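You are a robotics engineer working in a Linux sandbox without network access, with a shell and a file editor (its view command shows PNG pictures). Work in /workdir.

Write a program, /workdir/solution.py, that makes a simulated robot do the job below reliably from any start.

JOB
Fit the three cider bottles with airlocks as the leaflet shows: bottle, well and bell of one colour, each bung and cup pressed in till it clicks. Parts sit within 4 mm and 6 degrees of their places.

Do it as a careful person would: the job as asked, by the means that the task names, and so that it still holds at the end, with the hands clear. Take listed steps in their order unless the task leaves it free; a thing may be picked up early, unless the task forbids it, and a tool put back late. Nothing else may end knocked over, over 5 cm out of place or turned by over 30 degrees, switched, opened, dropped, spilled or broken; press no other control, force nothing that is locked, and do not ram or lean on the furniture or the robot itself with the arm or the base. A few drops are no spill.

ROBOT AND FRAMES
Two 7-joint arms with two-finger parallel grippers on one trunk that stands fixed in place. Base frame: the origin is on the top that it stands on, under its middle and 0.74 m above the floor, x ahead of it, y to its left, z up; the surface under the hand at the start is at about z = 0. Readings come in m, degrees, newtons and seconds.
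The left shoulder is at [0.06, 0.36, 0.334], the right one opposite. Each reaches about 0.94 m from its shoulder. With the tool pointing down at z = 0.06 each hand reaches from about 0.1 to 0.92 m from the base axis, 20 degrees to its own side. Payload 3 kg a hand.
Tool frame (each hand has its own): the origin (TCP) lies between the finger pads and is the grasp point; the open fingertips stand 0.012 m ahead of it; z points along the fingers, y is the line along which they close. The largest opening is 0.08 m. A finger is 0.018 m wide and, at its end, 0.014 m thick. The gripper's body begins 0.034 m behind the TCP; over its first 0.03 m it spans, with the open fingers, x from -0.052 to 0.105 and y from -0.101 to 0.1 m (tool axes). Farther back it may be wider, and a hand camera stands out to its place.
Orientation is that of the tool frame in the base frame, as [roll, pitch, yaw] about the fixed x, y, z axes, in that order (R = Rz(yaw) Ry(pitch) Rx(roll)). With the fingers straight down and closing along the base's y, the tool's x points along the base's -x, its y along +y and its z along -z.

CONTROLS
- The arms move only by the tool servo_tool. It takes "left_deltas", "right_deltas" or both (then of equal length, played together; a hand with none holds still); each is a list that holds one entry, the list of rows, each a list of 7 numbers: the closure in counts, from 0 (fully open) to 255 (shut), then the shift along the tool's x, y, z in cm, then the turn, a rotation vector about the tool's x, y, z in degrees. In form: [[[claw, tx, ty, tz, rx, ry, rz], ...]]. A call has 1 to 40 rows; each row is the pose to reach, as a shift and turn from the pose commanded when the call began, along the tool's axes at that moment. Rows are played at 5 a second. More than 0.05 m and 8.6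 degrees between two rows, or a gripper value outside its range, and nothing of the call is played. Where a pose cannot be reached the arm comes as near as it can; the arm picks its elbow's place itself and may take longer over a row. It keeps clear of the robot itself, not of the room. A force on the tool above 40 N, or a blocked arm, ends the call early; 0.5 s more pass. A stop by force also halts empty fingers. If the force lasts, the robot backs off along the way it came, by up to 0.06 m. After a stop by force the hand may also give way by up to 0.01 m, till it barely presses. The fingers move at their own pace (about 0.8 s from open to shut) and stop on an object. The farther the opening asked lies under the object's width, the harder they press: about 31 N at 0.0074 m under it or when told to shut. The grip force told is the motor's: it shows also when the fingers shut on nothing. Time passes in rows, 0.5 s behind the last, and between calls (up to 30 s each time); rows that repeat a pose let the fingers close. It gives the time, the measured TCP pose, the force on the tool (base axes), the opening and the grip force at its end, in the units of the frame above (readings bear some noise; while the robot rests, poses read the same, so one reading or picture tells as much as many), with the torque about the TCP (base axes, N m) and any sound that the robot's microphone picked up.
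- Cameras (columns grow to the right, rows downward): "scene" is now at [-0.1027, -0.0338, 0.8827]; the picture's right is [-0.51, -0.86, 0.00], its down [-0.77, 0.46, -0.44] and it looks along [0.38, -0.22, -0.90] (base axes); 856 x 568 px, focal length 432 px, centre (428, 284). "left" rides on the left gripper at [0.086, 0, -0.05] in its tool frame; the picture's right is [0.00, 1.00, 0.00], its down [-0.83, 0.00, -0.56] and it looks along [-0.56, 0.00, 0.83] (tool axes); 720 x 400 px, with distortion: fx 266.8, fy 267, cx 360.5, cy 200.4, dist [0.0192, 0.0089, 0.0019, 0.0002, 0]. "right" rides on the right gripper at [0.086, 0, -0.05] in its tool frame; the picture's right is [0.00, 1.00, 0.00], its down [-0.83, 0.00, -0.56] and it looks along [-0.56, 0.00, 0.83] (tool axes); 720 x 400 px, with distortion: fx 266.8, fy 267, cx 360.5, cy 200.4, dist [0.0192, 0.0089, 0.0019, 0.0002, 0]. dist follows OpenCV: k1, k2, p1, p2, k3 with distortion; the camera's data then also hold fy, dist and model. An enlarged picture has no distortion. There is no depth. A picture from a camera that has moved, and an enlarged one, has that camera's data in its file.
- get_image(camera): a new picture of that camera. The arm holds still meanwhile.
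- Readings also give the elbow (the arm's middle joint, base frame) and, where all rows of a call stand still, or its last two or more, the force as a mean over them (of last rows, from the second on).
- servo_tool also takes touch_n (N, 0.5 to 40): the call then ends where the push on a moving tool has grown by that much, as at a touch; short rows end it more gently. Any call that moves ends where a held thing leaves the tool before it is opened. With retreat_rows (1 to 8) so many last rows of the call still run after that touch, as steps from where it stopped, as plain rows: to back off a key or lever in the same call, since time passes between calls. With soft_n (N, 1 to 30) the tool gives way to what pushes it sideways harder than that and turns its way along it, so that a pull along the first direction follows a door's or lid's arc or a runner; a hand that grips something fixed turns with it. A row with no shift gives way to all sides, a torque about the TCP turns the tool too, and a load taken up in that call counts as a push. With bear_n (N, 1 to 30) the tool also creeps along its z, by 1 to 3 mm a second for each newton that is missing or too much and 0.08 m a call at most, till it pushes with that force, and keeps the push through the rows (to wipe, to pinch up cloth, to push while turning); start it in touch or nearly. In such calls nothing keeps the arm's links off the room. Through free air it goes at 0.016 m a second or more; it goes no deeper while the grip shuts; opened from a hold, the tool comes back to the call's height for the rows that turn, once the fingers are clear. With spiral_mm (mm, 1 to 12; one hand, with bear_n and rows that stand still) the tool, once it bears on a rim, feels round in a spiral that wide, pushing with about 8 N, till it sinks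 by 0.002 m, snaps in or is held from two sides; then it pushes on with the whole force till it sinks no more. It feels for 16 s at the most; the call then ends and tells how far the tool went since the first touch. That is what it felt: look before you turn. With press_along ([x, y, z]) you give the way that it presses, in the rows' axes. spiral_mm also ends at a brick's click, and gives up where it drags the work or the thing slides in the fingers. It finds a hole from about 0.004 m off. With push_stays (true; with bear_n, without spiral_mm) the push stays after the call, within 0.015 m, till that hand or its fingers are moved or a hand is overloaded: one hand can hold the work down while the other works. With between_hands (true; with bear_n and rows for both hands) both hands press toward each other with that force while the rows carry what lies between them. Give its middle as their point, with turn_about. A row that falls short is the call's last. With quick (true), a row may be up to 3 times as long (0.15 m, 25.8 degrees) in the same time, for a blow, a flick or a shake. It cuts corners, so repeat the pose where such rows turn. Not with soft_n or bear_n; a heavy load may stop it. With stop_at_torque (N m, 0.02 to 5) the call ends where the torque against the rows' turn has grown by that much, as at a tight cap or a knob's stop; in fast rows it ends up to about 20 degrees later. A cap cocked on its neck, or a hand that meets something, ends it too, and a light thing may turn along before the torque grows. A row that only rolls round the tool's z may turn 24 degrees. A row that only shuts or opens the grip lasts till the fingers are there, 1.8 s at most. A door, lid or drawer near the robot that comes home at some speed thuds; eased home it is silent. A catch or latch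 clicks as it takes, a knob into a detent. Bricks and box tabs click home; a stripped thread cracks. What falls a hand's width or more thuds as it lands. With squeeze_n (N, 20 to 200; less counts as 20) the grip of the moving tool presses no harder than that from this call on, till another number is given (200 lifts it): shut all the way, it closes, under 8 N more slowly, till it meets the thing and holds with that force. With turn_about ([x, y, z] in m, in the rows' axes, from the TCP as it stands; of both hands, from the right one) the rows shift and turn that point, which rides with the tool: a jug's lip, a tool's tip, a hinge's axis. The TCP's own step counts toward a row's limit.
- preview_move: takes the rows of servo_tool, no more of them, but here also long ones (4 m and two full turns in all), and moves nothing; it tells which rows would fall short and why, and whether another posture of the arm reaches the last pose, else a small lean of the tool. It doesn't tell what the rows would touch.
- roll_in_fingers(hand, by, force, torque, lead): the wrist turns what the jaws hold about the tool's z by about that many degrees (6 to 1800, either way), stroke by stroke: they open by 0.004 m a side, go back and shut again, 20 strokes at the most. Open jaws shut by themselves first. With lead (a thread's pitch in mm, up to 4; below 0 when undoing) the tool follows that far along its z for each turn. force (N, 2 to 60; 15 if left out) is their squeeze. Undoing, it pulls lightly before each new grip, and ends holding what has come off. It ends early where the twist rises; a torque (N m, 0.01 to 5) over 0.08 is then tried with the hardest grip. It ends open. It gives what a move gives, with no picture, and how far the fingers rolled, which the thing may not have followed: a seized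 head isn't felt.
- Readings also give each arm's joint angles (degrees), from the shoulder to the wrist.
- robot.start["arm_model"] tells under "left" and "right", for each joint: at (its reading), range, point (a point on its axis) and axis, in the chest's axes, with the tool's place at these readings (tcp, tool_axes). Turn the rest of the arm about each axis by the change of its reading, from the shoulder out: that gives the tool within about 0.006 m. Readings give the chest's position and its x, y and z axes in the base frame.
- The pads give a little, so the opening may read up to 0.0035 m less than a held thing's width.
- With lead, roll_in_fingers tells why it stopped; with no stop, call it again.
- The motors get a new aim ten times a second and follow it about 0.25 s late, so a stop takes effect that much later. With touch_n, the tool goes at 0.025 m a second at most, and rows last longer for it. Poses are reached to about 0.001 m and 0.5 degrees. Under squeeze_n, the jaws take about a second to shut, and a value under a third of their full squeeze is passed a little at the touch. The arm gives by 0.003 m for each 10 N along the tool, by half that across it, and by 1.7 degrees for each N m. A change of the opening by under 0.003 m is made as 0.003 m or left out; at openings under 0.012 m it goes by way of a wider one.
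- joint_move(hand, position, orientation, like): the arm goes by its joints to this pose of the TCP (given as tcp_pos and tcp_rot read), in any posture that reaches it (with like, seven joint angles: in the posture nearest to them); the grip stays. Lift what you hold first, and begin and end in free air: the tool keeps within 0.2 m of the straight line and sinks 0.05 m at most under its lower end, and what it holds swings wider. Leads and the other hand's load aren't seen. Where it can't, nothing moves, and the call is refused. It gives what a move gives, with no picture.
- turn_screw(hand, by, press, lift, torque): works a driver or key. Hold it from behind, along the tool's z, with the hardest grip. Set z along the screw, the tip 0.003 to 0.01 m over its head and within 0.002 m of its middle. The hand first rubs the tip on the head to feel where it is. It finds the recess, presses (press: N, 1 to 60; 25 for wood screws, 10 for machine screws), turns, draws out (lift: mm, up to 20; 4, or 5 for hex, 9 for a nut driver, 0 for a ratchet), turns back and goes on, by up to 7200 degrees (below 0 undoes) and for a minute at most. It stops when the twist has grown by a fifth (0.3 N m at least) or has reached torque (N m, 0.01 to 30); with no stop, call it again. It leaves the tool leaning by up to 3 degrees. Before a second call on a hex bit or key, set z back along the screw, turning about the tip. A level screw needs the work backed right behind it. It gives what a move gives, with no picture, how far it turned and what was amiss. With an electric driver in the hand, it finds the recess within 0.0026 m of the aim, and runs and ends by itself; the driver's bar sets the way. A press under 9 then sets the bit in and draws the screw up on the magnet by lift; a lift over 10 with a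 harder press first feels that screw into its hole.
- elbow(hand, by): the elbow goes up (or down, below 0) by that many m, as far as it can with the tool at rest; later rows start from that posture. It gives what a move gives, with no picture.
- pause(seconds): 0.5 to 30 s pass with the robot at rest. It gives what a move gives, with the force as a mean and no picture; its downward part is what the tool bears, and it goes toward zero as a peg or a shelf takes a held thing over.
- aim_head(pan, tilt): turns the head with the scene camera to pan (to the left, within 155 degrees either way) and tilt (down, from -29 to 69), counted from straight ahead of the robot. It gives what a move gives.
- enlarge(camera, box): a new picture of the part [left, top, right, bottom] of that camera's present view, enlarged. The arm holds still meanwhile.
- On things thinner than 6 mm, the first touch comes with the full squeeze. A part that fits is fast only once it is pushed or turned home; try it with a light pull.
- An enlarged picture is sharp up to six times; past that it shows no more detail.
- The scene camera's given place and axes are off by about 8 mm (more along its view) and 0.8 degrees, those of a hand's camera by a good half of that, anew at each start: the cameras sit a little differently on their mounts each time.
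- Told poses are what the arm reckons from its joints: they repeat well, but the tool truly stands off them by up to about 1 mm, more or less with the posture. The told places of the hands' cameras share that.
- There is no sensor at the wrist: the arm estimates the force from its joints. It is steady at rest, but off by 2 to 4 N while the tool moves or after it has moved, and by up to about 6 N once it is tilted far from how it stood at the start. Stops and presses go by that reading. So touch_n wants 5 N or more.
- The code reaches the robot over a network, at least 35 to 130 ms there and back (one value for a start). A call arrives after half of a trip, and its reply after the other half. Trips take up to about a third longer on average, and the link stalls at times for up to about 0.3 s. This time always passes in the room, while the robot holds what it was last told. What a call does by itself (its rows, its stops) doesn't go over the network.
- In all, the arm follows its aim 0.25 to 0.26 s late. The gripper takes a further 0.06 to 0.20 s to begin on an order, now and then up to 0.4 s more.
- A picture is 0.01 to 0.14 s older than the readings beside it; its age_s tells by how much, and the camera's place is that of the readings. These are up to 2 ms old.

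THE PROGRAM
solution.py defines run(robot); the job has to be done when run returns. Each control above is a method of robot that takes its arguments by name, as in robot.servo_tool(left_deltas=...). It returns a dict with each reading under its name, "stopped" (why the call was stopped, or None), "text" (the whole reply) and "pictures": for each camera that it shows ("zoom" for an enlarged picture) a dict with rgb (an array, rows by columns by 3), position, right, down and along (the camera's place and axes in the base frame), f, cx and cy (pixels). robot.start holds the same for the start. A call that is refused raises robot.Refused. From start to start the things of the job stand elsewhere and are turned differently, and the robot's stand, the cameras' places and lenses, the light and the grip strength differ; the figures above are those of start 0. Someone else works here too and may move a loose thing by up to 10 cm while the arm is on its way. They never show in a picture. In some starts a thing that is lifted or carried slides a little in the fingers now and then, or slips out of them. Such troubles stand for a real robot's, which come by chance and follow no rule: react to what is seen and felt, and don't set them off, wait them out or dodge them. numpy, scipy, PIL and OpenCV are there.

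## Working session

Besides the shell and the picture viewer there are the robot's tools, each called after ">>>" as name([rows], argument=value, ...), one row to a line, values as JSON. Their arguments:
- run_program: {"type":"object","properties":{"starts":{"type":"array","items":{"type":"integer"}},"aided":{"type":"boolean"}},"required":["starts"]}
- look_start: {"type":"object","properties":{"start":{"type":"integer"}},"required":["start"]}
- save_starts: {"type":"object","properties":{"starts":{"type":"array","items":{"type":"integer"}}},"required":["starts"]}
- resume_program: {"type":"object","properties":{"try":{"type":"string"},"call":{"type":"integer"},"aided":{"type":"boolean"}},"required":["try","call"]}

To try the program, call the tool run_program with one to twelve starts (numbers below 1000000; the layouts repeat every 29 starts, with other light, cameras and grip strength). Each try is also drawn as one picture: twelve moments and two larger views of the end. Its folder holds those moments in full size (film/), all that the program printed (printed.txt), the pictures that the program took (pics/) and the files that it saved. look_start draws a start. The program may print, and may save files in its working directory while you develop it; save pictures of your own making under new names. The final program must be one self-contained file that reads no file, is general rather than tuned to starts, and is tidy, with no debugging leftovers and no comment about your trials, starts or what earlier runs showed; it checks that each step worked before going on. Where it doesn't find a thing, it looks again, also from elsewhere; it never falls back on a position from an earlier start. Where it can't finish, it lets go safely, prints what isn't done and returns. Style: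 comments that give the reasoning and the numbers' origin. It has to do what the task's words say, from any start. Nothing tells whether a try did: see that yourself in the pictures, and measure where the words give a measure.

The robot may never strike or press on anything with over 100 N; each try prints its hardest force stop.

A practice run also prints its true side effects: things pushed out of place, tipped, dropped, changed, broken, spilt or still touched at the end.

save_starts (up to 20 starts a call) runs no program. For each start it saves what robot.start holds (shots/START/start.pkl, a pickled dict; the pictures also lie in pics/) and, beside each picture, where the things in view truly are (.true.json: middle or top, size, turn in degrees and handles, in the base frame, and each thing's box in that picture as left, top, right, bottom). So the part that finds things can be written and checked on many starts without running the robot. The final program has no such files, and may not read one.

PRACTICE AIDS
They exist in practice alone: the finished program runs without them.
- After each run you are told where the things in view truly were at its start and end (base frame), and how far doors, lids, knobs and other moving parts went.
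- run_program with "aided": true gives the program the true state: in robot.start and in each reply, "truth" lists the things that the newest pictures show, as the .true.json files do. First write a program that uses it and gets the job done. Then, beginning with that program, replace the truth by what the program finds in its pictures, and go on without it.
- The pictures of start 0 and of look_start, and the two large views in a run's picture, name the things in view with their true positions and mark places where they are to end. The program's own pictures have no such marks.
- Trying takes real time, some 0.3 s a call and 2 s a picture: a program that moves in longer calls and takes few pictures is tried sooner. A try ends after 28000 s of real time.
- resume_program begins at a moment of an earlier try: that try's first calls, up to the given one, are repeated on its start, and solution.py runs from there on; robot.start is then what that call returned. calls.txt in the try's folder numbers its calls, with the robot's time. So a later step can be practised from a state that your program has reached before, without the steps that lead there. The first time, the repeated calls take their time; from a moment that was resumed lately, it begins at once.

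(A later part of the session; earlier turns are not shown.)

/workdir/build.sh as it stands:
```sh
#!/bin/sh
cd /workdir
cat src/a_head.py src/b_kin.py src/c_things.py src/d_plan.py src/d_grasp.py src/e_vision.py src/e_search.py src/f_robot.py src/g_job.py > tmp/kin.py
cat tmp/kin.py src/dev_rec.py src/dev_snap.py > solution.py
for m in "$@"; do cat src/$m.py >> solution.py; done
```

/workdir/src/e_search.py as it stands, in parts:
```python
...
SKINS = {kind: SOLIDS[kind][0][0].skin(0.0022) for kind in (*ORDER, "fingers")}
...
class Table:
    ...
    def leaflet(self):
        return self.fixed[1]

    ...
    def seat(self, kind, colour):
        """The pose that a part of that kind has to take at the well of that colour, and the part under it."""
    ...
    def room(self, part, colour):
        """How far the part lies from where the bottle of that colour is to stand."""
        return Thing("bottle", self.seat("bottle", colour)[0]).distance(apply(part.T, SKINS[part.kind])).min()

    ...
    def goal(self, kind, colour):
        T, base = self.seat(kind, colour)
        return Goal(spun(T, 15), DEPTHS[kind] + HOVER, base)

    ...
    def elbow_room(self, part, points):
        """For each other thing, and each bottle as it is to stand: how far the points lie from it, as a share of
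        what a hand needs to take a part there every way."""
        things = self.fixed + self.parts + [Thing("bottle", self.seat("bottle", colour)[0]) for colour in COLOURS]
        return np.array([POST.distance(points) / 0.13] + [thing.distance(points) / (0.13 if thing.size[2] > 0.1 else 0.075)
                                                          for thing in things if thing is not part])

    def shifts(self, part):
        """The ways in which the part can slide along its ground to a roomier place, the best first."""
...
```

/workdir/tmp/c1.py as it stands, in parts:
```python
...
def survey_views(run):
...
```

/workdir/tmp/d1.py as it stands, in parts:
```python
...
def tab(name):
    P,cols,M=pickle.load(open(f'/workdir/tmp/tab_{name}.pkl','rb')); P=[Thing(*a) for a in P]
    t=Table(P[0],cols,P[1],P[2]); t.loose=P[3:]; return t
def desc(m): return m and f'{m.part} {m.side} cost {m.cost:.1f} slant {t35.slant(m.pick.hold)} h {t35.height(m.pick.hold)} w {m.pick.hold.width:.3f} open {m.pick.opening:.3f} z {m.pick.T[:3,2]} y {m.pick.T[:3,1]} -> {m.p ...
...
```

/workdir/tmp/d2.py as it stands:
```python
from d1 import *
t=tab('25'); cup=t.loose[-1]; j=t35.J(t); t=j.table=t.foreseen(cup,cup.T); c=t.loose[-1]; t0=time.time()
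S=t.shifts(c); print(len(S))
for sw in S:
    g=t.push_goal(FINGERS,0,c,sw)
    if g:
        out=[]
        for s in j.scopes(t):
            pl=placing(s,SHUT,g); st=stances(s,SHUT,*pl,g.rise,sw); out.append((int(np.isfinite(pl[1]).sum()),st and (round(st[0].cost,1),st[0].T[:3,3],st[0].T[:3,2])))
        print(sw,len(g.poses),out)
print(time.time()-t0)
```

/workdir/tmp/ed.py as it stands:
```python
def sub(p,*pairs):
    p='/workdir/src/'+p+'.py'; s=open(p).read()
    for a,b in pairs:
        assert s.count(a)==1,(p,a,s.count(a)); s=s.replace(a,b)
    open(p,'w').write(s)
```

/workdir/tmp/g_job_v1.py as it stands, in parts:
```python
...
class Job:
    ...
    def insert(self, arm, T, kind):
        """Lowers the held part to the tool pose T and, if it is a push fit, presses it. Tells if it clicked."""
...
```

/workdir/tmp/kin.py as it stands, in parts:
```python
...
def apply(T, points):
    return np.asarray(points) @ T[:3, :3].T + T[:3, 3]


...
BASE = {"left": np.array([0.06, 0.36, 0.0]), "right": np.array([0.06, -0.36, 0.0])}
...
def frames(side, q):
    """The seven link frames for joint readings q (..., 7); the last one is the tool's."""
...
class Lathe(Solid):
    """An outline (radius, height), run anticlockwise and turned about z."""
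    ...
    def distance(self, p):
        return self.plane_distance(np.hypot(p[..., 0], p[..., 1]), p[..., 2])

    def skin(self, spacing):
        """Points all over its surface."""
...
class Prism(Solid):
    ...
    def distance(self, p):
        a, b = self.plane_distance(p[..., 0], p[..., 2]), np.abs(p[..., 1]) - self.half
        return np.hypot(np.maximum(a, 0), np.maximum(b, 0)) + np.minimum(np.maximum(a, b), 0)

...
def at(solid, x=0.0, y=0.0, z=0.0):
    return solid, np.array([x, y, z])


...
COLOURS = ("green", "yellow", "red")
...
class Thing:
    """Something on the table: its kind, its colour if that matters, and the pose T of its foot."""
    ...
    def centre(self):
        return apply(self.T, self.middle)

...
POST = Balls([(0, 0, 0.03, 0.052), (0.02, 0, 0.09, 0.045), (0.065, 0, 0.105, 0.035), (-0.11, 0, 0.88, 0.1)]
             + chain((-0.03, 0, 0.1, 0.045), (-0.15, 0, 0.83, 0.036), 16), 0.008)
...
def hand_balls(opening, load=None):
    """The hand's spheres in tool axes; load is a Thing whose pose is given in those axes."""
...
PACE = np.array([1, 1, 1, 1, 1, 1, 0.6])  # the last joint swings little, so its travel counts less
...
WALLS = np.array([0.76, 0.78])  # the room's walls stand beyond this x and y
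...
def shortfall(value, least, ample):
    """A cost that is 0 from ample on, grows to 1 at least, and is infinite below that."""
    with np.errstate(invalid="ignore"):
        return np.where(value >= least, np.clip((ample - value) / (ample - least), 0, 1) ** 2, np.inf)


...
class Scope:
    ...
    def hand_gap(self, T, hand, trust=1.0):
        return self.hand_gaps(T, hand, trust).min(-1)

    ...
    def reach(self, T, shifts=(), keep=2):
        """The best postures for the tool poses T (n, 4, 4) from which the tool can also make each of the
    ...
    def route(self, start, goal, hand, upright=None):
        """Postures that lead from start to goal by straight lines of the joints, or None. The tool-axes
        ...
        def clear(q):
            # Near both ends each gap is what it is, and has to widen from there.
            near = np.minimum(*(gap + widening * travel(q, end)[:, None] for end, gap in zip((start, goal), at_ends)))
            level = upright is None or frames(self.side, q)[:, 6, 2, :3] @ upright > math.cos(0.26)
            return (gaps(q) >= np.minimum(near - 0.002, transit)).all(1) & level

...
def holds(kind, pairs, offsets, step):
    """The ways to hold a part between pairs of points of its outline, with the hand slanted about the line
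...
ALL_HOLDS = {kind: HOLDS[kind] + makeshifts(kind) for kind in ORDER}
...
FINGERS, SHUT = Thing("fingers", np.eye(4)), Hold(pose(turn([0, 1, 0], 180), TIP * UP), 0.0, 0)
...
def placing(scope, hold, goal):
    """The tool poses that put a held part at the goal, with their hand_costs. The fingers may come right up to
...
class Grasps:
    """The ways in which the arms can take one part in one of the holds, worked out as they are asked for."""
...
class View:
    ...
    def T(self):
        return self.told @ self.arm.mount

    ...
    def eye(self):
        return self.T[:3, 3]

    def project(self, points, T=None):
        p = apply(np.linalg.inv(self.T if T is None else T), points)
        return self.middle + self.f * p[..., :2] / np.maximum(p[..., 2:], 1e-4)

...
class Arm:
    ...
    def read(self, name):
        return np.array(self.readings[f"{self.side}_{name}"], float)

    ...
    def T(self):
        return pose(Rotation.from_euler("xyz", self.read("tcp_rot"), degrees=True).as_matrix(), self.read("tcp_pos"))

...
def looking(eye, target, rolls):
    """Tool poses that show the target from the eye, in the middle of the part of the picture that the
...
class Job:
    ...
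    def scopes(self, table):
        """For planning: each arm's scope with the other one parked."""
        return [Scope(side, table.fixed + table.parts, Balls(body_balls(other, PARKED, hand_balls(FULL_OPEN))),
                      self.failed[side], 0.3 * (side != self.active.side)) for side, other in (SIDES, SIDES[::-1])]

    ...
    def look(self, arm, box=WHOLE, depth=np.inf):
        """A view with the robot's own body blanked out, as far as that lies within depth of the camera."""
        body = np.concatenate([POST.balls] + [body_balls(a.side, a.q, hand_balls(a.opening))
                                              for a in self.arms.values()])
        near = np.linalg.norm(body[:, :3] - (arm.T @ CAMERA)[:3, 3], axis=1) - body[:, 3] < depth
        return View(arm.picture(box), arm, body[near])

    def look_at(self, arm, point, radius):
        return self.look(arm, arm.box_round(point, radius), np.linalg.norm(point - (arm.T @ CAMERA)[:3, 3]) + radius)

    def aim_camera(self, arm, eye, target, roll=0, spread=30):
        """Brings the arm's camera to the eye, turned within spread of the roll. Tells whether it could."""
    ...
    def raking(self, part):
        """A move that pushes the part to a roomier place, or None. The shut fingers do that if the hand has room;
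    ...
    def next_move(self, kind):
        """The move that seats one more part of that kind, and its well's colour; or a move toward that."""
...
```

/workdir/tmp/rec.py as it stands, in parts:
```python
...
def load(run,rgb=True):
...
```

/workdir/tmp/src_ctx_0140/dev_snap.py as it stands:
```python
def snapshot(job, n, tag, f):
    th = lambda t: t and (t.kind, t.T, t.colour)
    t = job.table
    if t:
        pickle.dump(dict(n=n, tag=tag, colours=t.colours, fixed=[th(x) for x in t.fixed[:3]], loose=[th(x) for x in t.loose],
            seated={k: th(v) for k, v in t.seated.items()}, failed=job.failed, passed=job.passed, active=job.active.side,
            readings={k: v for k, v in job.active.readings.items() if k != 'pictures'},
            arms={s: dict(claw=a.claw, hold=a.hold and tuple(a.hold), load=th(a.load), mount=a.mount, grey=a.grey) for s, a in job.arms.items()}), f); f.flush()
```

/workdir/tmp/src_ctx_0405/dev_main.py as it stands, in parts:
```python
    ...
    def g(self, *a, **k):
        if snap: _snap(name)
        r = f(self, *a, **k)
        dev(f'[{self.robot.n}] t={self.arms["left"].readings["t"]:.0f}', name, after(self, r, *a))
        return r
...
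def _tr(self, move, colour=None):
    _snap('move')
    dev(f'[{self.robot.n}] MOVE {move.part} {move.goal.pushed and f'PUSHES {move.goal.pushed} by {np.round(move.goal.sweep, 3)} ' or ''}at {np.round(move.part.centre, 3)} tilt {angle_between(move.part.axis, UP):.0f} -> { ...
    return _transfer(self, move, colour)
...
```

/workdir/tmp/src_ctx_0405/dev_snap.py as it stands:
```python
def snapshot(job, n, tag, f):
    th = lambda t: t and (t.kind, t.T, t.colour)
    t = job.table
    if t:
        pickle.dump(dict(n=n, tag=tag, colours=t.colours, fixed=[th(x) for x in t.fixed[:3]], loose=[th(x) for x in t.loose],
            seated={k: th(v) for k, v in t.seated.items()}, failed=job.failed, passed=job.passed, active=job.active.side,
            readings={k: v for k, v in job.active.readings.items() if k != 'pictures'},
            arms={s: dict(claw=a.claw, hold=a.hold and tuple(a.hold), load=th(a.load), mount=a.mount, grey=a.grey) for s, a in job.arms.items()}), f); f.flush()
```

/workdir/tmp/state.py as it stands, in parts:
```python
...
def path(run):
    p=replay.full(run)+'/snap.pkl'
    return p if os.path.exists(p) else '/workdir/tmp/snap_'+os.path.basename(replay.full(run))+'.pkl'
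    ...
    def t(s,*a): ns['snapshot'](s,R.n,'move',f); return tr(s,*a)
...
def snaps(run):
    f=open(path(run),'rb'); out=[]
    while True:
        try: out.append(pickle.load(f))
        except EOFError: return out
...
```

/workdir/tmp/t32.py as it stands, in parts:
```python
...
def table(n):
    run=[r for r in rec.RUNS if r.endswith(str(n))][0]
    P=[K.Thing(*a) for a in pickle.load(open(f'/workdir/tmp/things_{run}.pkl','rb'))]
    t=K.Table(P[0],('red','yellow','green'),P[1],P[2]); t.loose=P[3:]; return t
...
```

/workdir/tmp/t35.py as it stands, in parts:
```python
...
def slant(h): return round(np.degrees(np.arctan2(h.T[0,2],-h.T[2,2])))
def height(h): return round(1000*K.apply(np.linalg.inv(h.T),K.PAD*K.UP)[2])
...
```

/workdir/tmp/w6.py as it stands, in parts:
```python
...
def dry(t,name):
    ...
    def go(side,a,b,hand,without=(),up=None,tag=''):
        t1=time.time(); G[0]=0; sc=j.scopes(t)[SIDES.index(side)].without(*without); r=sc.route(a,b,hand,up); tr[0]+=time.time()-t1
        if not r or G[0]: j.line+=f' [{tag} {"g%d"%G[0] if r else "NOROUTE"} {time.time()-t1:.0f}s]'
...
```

```bash
cd /workdir && python3 - <<'E'
import sys; sys.path.insert(0,'/workdir/tmp')
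from ed import sub
sub('c_things',('''[at(Lathe([(0, 0), (9, 0), (9, 45), (0, 45)]))],  # the rod that fits into both when they are shut''','''[at(Lathe([(0, 0), (13, 0), (13, 45), (0, 45)]))],  # shut, they are about as stout as this rod'''))
sub('e_search',("start = 0.02 if stick is FINGERS else 0.008  # one way, the fingers are 12 mm thicker than their rod","start = 0.016 if stick is FINGERS else 0.008  # one way, the fingers stand 8 mm out of their rod"),
("for aside in (0, 0.005, -0.005, 0.01, -0.01):","for aside in (0, 0.005, -0.005, 0.01, -0.01, 0.015, -0.015):"))
E
./build.sh dev_main; cd tmp; export OMP_NUM_THREADS=1 OPENBLAS_NUM_THREADS=1; python3 d2.py; cat c1a.txt | tail -4
```

```text
58
[-0.014  0.109  0.   ] 144 [(4, []), (4, [])]
[-0.01   0.079  0.   ] 144 [(5, []), (5, [])]
[-0.019 -0.046  0.   ] 24 [(0, []), (0, [])]
[-0.011 -0.028  0.   ] 24 [(0, []), (0, [])]
[-0.007  0.05   0.   ] 144 [(5, []), (5, (np.float64(2.7), array([ 0.468, -0.015,  0.021]), array([ 0.208, -0.   , -0.978])))]
[-0.013 -0.048  0.   ] 192 [(4, (np.float64(2.3), array([0.475, 0.129, 0.023]), array([ 0.288, -0.288, -0.914]))), (4, [])]
[-0.004  0.03   0.   ] 144 [(5, []), (5, (np.float64(2.3), array([ 0.468, -0.015,  0.021]), array([ 0.208, -0.   , -0.978])))]
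[-0.008 -0.029  0.   ] 192 [(4, (np.float64(2.2), array([0.475, 0.129, 0.023]), array([ 0.288, -0.288, -0.914]))), (4, [])]
[0.   0.11 0.  ] 168 [(6, []), (6, [])]
4.092909812927246
302 12 34s unk 1  
303 13 34s unk 1  
304 14 39s unk 2  
313 23 40s unk 1  
```

```bash
cd /workdir && python3 - <<'E'
import sys; sys.path.insert(0,'/workdir/tmp')
from ed import sub
sub('e_search',('''        behind = skin.mean(0) + way * (((skin - skin.mean(0)) @ way).min() - start)
''','''        behind, sweep = skin.mean(0) + way * (((skin - skin.mean(0)) @ way).min() - start), sweep + way * start
'''))
sub('g_job',("*placing(scope, SHUT, goal), goal.rise, sweep)[:1]]","*placing(scope, SHUT, goal), goal.rise, goal.sweep)[:1]]"))
E
./build.sh dev_main; cd tmp; export OMP_NUM_THREADS=1 OPENBLAS_NUM_THREADS=1; cat > d3.py <<'E'
import sys,os; sys.path.insert(0,'/workdir/tmp')
import rec,numpy as np
np.set_printoptions(precision=2,suppress=True,linewidth=170)
C=[];S=[]
for run in sorted(os.listdir('/workdir/runs')):
    if run[:3]<'026': continue
    L=rec.load('/workdir/runs/'+run,rgb=False); cur={'left':[],'right':[]}
    for n,(name,k,r) in enumerate(L):
        if isinstance(r,dict) and 'left_tcp_pos' in r:
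            for s in cur:
                if r[s+'_grip_force']>1 and r[s+'_gripper_width']>.004: cur[s].append(r[s+'_tcp_pos']+[r['t']])
                elif cur[s]:
                    p=np.array(cur[s]); C.append((p[:,2].max(),p[:,0].max(),p[:,0].min(),p[-1,3]-p[0,3],len(p)))
                    if 'left the tool' in r['text'] or r[s+'_gripper_width']<.004: S.append((run[-3:],n,name,np.array(r[s+'_tcp_pos']),round(r['t']-p[0,3],1),p[0,:3]))
                    cur[s]=[]
C=np.array(C); print(len(C)); print(np.percentile(C,[0,5,50,75,90,97,100],axis=0))
for s in S: print(*s)
E
python3 d3.py; cat c1a.txt | tail -4; ps aux | grep c9.py | head -2
```

```text
432
[[  0.03   0.14   0.06   0.     1.  ]
 [  0.17   0.27   0.13  10.1    7.  ]
 [  0.34   0.43   0.27  19.1   14.  ]
 [  0.41   0.49   0.27  23.13  17.  ]
 [  0.45   0.55   0.28  28.86  21.  ]
 [  0.5    0.63   0.35  38.03  25.  ]
 [  0.57   0.68   0.48 132.2   71.  ]]
294 133 servo_tool [ 0.33 -0.3   0.08] 1.4 [ 0.33 -0.3   0.03]
294 353 servo_tool [0.41 0.05 0.23] 1.6 [0.41 0.05 0.16]
297 131 servo_tool [0.32 0.47 0.07] 16.7 [ 0.3  -0.05  0.07]
292 947 servo_tool [0.27 0.35 0.28] 15.0 [0.34 0.51 0.02]
305 118 joint_move [0.5  0.49 0.22] 13.4 [0.27 0.04 0.06]
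306 123 servo_tool [ 0.14 -0.09  0.13] 2.0 [ 0.14 -0.09  0.05]
307 487 servo_tool [ 0.48 -0.08  0.11] 1.3 [ 0.48 -0.08  0.06]
313 99 joint_move [0.48 0.56 0.11] 12.7 [0.39 0.08 0.03]
313 480 joint_move [ 0.48 -0.06  0.27] 7.6 [ 0.36 -0.35  0.02]
313 705 joint_move [ 0.54 -0.15  0.48] 9.8 [ 0.27 -0.12  0.07]
314 237 servo_tool [0.19 0.05 0.22] 1.5 [0.19 0.05 0.16]
314 387 joint_move [ 0.13 -0.14  0.16] 6.5 [ 0.14 -0.21  0.03]
303 13 34s unk 1  
304 14 39s unk 2  
313 23 40s unk 1  
314 24 39s unk 1  
agent    12402  0.0  0.0   4320  2620 ?        S    04:21   0:00 grep c9.py
```

```bash
cd /workdir/tmp; export OMP_NUM_THREADS=1 OPENBLAS_NUM_THREADS=1; cat > d4.py <<'E'
import sys; from c1 import *
ims=[]
for run in sys.argv[1:]:
    arms,V=survey_views(run); W=[v for v in V if v.wide]; row=[]
    for v in (W[1],W[3]):
        im=np.ascontiguousarray((np.clip(v.rgb,0,1)*255).astype(np.uint8)[:,:,::-1])
        for x,col in((.72,(0,0,255)),(.76,(0,255,255))):
            for y in np.arange(-.9,.91,.05):
                p=v.project(np.array([[x,y,0]]))[0]; cv2.circle(im,(int(p[0]),int(p[1])),1,col,-1)
        for y in(-.78,.78):
            for x in np.arange(-.2,.76,.05):
                p=v.project(np.array([[x,y,0]]))[0]; cv2.circle(im,(int(p[0]),int(p[1])),1,(0,255,255),-1)
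        row.append(im)
    ims.append(np.hstack(row))
cv2.imwrite('m.jpg',np.vstack(ims))
E
python3 d4.py 029_start313 029_start314 028_start305 029_start310
```

```text
(no output)
```

View /workdir/tmp/m.jpg

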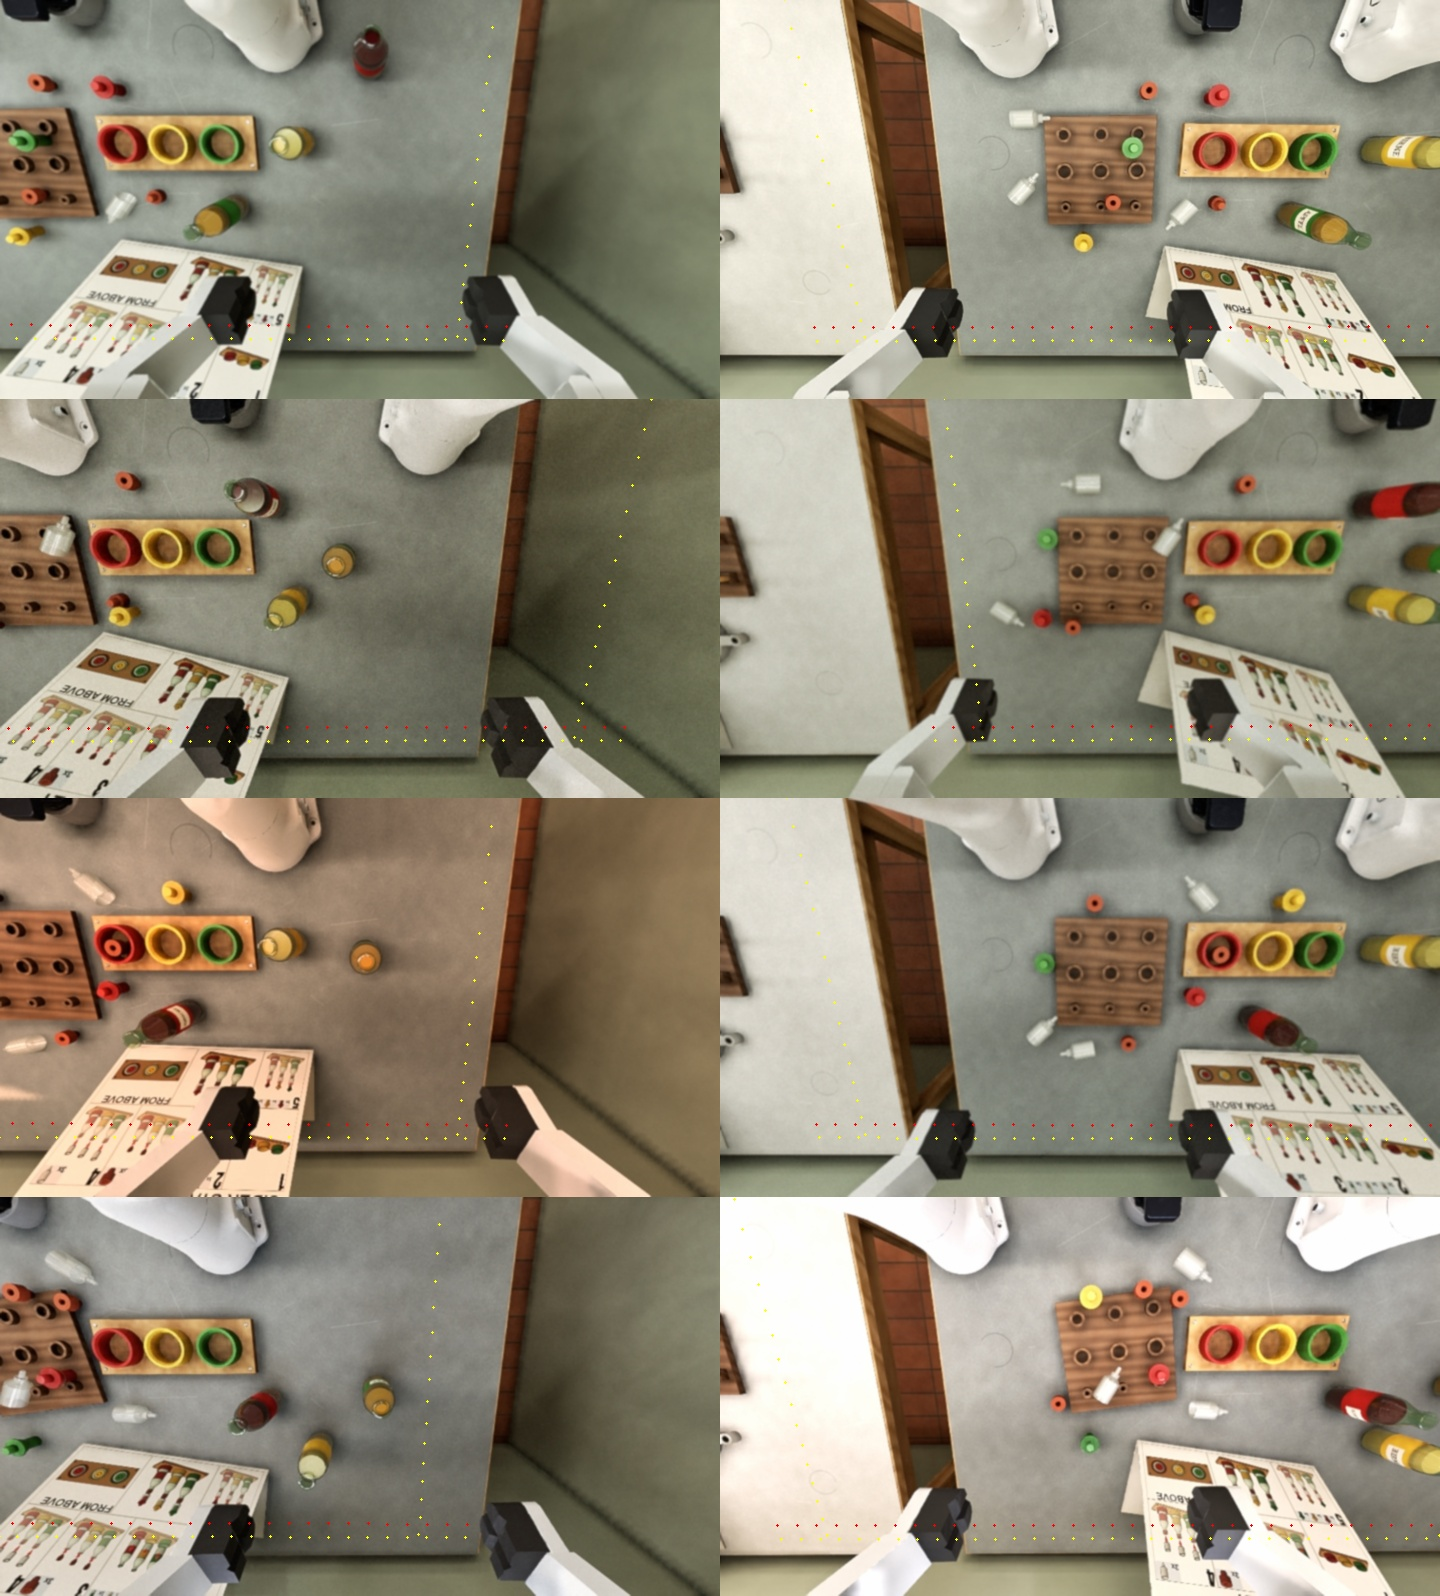

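```bash
cd /workdir/tmp; export OMP_NUM_THREADS=1 OPENBLAS_NUM_THREADS=1; cat > d5.py <<'E'
import sys; from c1 import *
from d1 import tab
np.set_printoptions(precision=3,suppress=True)
def back(v,uv,z):
    r=v.T[:3,:3]@np.r_[(np.array(uv)-v.middle)/v.f,1]; return v.eye+r*(z-v.eye[2])/r[2]
for run,c,e,f in(('029_start313',(509,245),(476,351),(240,355)),('029_start314',(508,246),(477,358),(250,355)),('028_start305',(508,243),(477,353),(250,357)),('029_start310',(508,246),(479,354),(246,356))):
    arms,V=survey_views(run); M=pickle.load(open(f'tab_{run}.pkl','rb'))[2]
    for s in M: arms[s].mount=M[s]
    W=[v for v in V if v.wide]; r=tab(run).rack
    inv=np.linalg.inv(r.T)
    print(run,r.centre,r.T[:2,0],'floor corner',K.apply(inv,back(W[1],c,-.74)),'table corner',K.apply(inv,back(W[1],e,0)),K.apply(inv,back(W[3],f,0)))
E
python3 d5.py; tail -3 c1a.txt; python3 - <<'E'
import glob,pickle,numpy as np
R=[pickle.load(open(f,'rb'))[0] for f in sorted(glob.glob('/workdir/tmp/tab_0*.pkl'))]
print(np.round([(r[0][1][0,3],r[0][1][1,3],np.degrees(np.arctan2(r[0][1][1,0],r[0][1][0,0])),r[1][1][0,3]-r[0][1][0,3]) for r in R],2).T.tolist())
E
```

```text
029_start313 [0.271 0.15  0.023] [1.    0.002] floor corner [ 0.561  1.165 -0.74 ] table corner [0.531 0.682 0.   ] [ 0.53  -0.678 -0.   ]
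029_start314 [ 0.27  -0.151  0.023] [1.    0.002] floor corner [ 0.546  1.153 -0.74 ] table corner [ 0.53   0.678 -0.   ] [ 0.532 -0.677  0.   ]
028_start305 [0.27  0.15  0.023] [1.    0.001] floor corner [ 0.547  1.158 -0.74 ] table corner [0.532 0.683 0.   ] [ 0.531 -0.667  0.   ]
029_start310 [0.27  0.249 0.023] [ 1. -0.] floor corner [ 0.548  1.155 -0.74 ] table corner [0.518 0.681 0.   ] [ 0.529 -0.679 -0.   ]
313 23 40s unk 1  
314 24 39s unk 1  
315 25 42s unk 0 [('cup', None)] 
[[0.27, 0.27, 0.27, 0.27, 0.27, 0.27, 0.22, 0.27, 0.27, 0.27, 0.27, 0.27, 0.27, 0.27, 0.27, 0.27, 0.27, 0.27, 0.27, 0.27, 0.27, 0.27, 0.27, 0.27, 0.27, 0.27, 0.27, 0.27], [-0.25, 0.05, -0.1, -0.25, -0.0, -0.1, 0.2, 0.0, 0.25, 0.15, -0.15, -0.05, -0.05, 0.0, -0.15, 0.15, -0.0, 0.25, 0.05, 0.25, 0.05, -0.05, 0.25, 0.05, 0.05, 0.15, -0.15, 0.15], [-0.13, -0.04, -0.01, 0.14, -0.07, 0.02, 0.07, 0.01, -0.07, 0.07, 0.09, -0.01, -0.07, 0.17, 0.09, 0.03, 0.01, 0.01, 0.16, -0.08, 0.04, 0.02, -0.0, 0.12, 0.02, 0.09, 0.1, 0.04], [0.31, 0.33, 0.34, 0.35, 0.33, 0.3, 0.32, 0.35, 0.34, 0.35, 0.31, 0.34, 0.34, 0.32, 0.35, 0.33, 0.33, 0.27, 0.33, 0.32, 0.33, 0.34, 0.34, 0.34, 0.34, 0.35, 0.33, 0.32]]
```

```bash
cd /workdir && python3 - <<'E'
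import sys; sys.path.insert(0,'/workdir/tmp')
from ed import sub
sub('d_plan',("WALLS = np.array([0.76, 0.78])  # the room's walls stand beyond this x and y",
"""WALLS = np.array([0.54, 1.1])  # the room's walls stand at least this far beyond the rack, along x and y
NEAREST_RACK = (0.22, -0.3)  # where the rack is taken to be, for that, until it is seen"""),
('''        self.side, self.obstacles, self.other, self.failed, self.delay = side, obstacles, other, failed, delay
''','''        self.side, self.obstacles, self.other, self.failed, self.delay = side, obstacles, other, failed, delay
        self.walls = WALLS + next((thing.centre[:2] for thing in obstacles if thing.kind == "rack"), NEAREST_RACK)
'''),("(WALLS - p[:, :2]).min(1) - r]","(self.walls - p[:, :2]).min(1) - r]"),
('''def shortest_way(nodes, free):
    """The postures that lead from the first of the nodes to the second, or None. An edge is checked only
    once it lies on the shortest way; each stop costs like 20 degrees."""
    length = cdist(nodes * PACE, nodes * PACE) ** 1.2 + 20 ** 1.2
''','''def shortest_way(nodes, tolls, free):
    """The postures that lead from the first of the nodes to the second, or None. An edge is checked only
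    once it lies on the shortest way; each stop costs its toll, and like 20 degrees."""
    length = cdist(nodes * PACE, nodes * PACE) ** 1.2 + 20 ** 1.2 + tolls
'''),
('''    def route(self, start, goal, hand, upright=None):
        """Postures that lead from start to goal by straight lines of the joints, or None. The tool-axes
        direction upright, if given, stays within 15 degrees of the vertical."""
''','''    def route(self, start, goal, hand, laden=False, upright=None):
        """Postures that lead from start to goal by straight lines of the joints, or None. A laden hand keeps low
        and off the far side where it can, so that what slips from it stays within reach. The tool-axes
        direction upright, if given, stays within 15 degrees of the vertical."""
'''),
('''                way = shortest_way(np.concatenate([[start, goal], nodes[clear(nodes)]]), free)
''','''                nodes = np.concatenate([[start, goal], nodes[clear(nodes)]])
                excess = np.maximum(frames(self.side, nodes)[:, 6, :3, 3] - [0.4, np.inf, 0.3], 0).sum(1)
                way = shortest_way(nodes, 1200 * excess * laden, free)
'''))
sub('g_job',("route(arm.q, goal, arm.hand, upright)","route(arm.q, goal, arm.hand, bool(arm.load), upright)"),
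('''        for arm in sorted(self.arms.values(), key=lambda a: abs(BASE[a.side][1] - eye[1]) - 0.3 * (a is self.active)):
            if self.aim_camera(arm, eye, target, spread=90):
                return [self.look(arm), self.look_at(arm, target, 0.12)]
        return []
''','''        arms = sorted(self.arms.values(), key=lambda a: abs(BASE[a.side][1] - eye[1]) - 0.3 * (a is self.active))
        # Near the wall or the robot, the camera may have to stay back toward the middle and look slantwise.
        for share, arm in itertools.product((0, 0.3, 0.6), arms):
            if self.aim_camera(arm, eye + [share * (0.35 - eye[0]), 0, 0], target, spread=120):
                return [self.look(arm), self.look_at(arm, target, 0.12)]
        return []
'''),
('''        places += [np.array([x, table.rack.centre[1] + y, 0]) for y in (-0.2, -0.5, 0.1, 0.4) for x in (0.4, 0.17)]
''','''        places += [apply(table.rack.T, [x, y, 0]) for xs in ((0.13, -0.1), (0.4,)) for y in (-0.17, -0.5, 0.17, 0.5)
                   for x in xs]
'''))
sub('e_search',("/ min(2, len(views)), 1)","/ np.clip(len(views), 1, 2), 1)"))
E
sed -i 's/r=sc.route(a,b,hand,up)/r=sc.route(a,b,hand,len(without)>0,up)/' tmp/w6.py
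./build.sh dev_main; grep -E "MOVE|TROUBLE|hunt" runs/029_start313/dev.txt | cut -c1-140 | tail -14
```

```text
[715] MOVE red bell at [0.166 0.041 0.028] tilt 0 -> red right cost 3.1 slant 0 h 51.5 cpu 111
TROUBLE no way is found to take a bell [ 0.7059 -0.0653  0.0181]
TROUBLE the green bell does not sit on its seat [0.2721 0.2508 0.255 ]
[881] t=1077 hunt missing [('bell', 'green')] cpu 132
TROUBLE a bell is not to be found [ 0.7059 -0.0653  0.0181]
TROUBLE the green bell does not sit on its seat [0.2721 0.2508 0.255 ]
[1010] t=1204 hunt missing [('bell', 'green')] cpu 142
TROUBLE a bell is not to be found [ 0.7059 -0.0653  0.0181]
TROUBLE the green bell does not sit on its seat [0.2721 0.2508 0.255 ]
[1150] t=1350 hunt missing [('bell', 'green')] cpu 153
TROUBLE a bell is not to be found [ 0.7059 -0.0653  0.0181]
TROUBLE the green bell does not sit on its seat [0.2721 0.2508 0.255 ]
[1275] t=1474 hunt missing [('bell', 'green')] cpu 163
TROUBLE a bell is not to be found [ 0.7059 -0.0653  0.0181]
```

```bash
cd /workdir/tmp; export OMP_NUM_THREADS=1 OPENBLAS_NUM_THREADS=1; cat > d6.py <<'E'
from d1 import *
import state,rec
S=state.snaps('029_start313'); n=[s['n'] for s in S if 'no way' in s['tag']][0]
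s=[s for s in S if any(a[0]=='bell' and a[1][0,3]>.6 for a in s['loose'])]; print([x['n'] for x in s])
bell=[Thing(*a) for a in s[0]['loose'] if a[1][0,3]>.6][0]
j0=state.load('029_start313',n,K); t=j0.table; t.loose.append(bell); print(bell.centre,bell.axis,t.leaflet.distance(apply(bell.T,SKINS['bell'])).min())
j=t35.J(t); t0=time.time(); m,c=j.next_move('bell'); print(desc(m),c,time.time()-t0)
print(desc(j.raking(bell)),time.time()-t0)
# reach of the hunt's eyes
for x in (.4,.13,-.1):
  for y in (-.17,-.5,.17,.5):
    place=apply(t.rack.T,[x,y,0]); out=[]
    for off in ([0.05, 0.07, 0.42], [0.02, -0.07, 0.46]):
        eye=place+off
        for share in (0,.3,.6,9):
            T=looking(eye+[share*(.35-eye[0]),0,0],place,np.arange(-120,121,15)); ok=False
            for sc in j.scopes(t):
                index,cost,_=sc.reach(T); ok|=np.isfinite(cost+shortfall(sc.hand_gap(T,hand_balls(.05))[index],.02,.04)).any()
            if ok: break
        out.append(share)
    print(x,y,out,end='; ')
E
python3 d6.py; echo; tail -3 c1a.txt
```

```text
[715, 725, 728, 728, 731, 731, 734, 741, 744, 750]
snapshot 750 proud
[ 0.706 -0.065  0.018] [-0.881 -0.417  0.225] 0.007152634573908675

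315 25 42s unk 0 [('cup', None)] 
316 26 39s unk 0  
317 27 38s unk 1  Traceback (most recent call last):
  File "/workdir/tmp/d6.py", line 7, in <module>
    j=t35.J(t); t0=time.time(); m,c=j.next_move('bell'); print(desc(m),c,time.time()-t0)
                                    ~~~~~~~~~~~^^^^^^^^
  File "/workdir/tmp/kin.py", line 2361, in next_move
    raise self.doubt(parts, f"no way is found to take a {kind}")
kin.Trouble: no way is found to take a bell
```

```bash
cd /workdir/tmp; export OMP_NUM_THREADS=1 OPENBLAS_NUM_THREADS=1; python3 - <<'E'
s=open('d6.py').read()
s=s.replace("m,c=j.next_move('bell'); print(desc(m),c,time.time()-t0)","""g=Grasps(j.scopes(t),bell,ALL_HOLDS); ok=[k for k in range(len(g.holds)) if np.isfinite(g.room(k)[1]).any()]
print(len(g.holds),'room',len(ok),'picks',sum(bool(g.picks(k,s)) for k in ok for s in g.scopes),time.time()-t0, apply(t.leaflet.T,[[.096,-.21,0],[-.096,-.21,0]]))
print([(t35.slant(g.holds[k]),t35.height(g.holds[k]),round(g.holds[k].width,3),round(g.holds[k].cost+g.room(k)[1].min(),1)) for k in ok][:20]); print(t.shifts(bell)[:20])""")
open('d6.py','w').write(s)
E
python3 d6.py
```

```text
[715, 725, 728, 728, 731, 731, 734, 741, 744, 750]
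snapshot 750 proud
[ 0.706 -0.065  0.018] [-0.881 -0.417  0.225] 0.007152634573908675
962 room 0 picks 0 1.3831958770751953 [[ 0.679 -0.055  0.003]
 [ 0.49  -0.024  0.003]]
[]
[array([ 0.067, -0.087,  0.   ]), array([ 0.055, -0.095,  0.   ]), array([-0.  , -0.11,  0.  ]), array([-0.014, -0.109,  0.   ]), array([ 0.042, -0.102,  0.   ]), array([ 0.014, -0.109,  0.   ]), array([ 0.028, -0.106,  0.   ]), array([ 0.078, -0.078,  0.   ]), array([ 0.087, -0.067,  0.   ]), array([-0.028, -0.106,  0.   ]), array([ 0.095, -0.055,  0.   ]), array([0.11, 0.  , 0.  ]), array([-0.042, -0.102,  0.   ]), array([ 0.102, -0.042,  0.   ]), array([-0.055, -0.095,  0.   ]), array([ 0.109, -0.014,  0.   ]), array([ 0.106, -0.028,  0.   ]), array([0.109, 0.014, 0.   ]), array([-0.067, -0.087,  0.   ]), array([0.106, 0.028, 0.   ])]
None 8.526337385177612
0.4 -0.17 [0, 0]; 0.4 -0.5 [0, 0]; 0.4 0.17 [0, 0]; 0.4 0.5 [0, 0]; 0.13 -0.17 [0, 0]; 0.13 -0.5 [0, 0]; 0.13 0.17 [0, 0]; 0.13 0.5 [0, 0]; -0.1 -0.17 [0, 0]; -0.1 -0.5 [0, 0]; -0.1 0.17 [0, 0]; -0.1 0.5 [0, 0]; 
```

```bash
cd /workdir && python3 - <<'E'
import sys; sys.path.insert(0,'/workdir/tmp')
from ed import sub
sub('e_search',('''        """For each other thing, and each bottle as it is to stand: how far the points lie from it, as a share of
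        what a hand needs to take a part there every way."""
        things = self.fixed + self.parts + [Thing("bottle", self.seat("bottle", colour)[0]) for colour in COLOURS]
        return np.array([POST.distance(points) / 0.13] + [thing.distance(points) / (0.13 if thing.size[2] > 0.1 else 0.075)
                                                          for thing in things if thing is not part])
''','''        """For the table's edges, each other thing, and each bottle as it is to stand: how far the points lie from
        it, as a share of what a hand needs to take a part there every way."""
        things = self.fixed + self.parts + [Thing("bottle", self.seat("bottle", colour)[0]) for colour in COLOURS]
        edges = (EDGES - np.abs(points - self.rack.centre)[:, :2]).min(1)
        shares = [thing.distance(points) / (0.13 if thing.size[2] > 0.1 else 0.075)
                  for thing in things if thing is not part]
        return np.array([edges / 0.18, POST.distance(points) / 0.13, *shares])
'''),
('''PARTS = [(kind''','''EDGES = np.array([0.53, 0.68])  # how far the table reaches from the rack, along x and y
PARTS = [(kind'''),
('''        return [found[k] for k in np.argsort(crowding) if crowding[k] < crowding[0] - 0.05]
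''','''        safe = room[0] >= min(room[0, 0], 1)  # a pushed part may roll on, so never toward a near edge
        return [found[k] for k in np.argsort(crowding) if crowding[k] < crowding[0] - 0.05 and safe[k]]
'''),
('''        crowding = (np.maximum(1 - self.elbow_room(part, part.centre + found), 0) ** 2).sum(0)
''','''        room = self.elbow_room(part, part.centre + found)
        crowding = (np.maximum(1 - room, 0) ** 2).sum(0)
'''))
E
sed -i "s/    dev(f'\[{self.robot.n}\] MOVE {move.part} /    dev(f'[{self.robot.n}] MOVE {move.part} /" src/dev_main.py
./build.sh dev_main; cd tmp; export OMP_NUM_THREADS=1 OPENBLAS_NUM_THREADS=1; cat > d7.py <<'E'
import w6,sys; from d1 import tab
for a in sys.argv[1:]: w6.dry(tab(a),a)
E
(python3 d7.py 25 028_start320 > o1 2>&1 & python3 d7.py 028_start330 029_start313 > o2 2>&1; wait); cat o1 o2
```

```text
25 35s (routes 3) aside 4  cup>:7s50
028_start320 97s (routes 8) aside 3  PUSH bung@[ 0.173 -0.337]by[ 0.045 -0.109] with green bell axis [0.288 0.288 0.914] right:4.3 slant 45 h 55 [with bell g1 2s]
028_start330 136s (routes 17) aside 2  PUSH bung@[ 0.185 -0.353]by[-0.015 -0.117] with green bell axis [0.288 0.288 0.914] right:1.8 slant 45 h 54 PUSH bung@[ 0.172 -0.446]by[-0.045 -0.109] with green bell axis [0.407 0.    0.914] right:0.8 slant 30 h 54 [to cup g1 4s] [with cup g1 4s] [to bell g1 4s] [with bell g1 2s]
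029_start313 35s (routes 7) aside 2  [to bell g1 3s] [with bell g1 2s]
```

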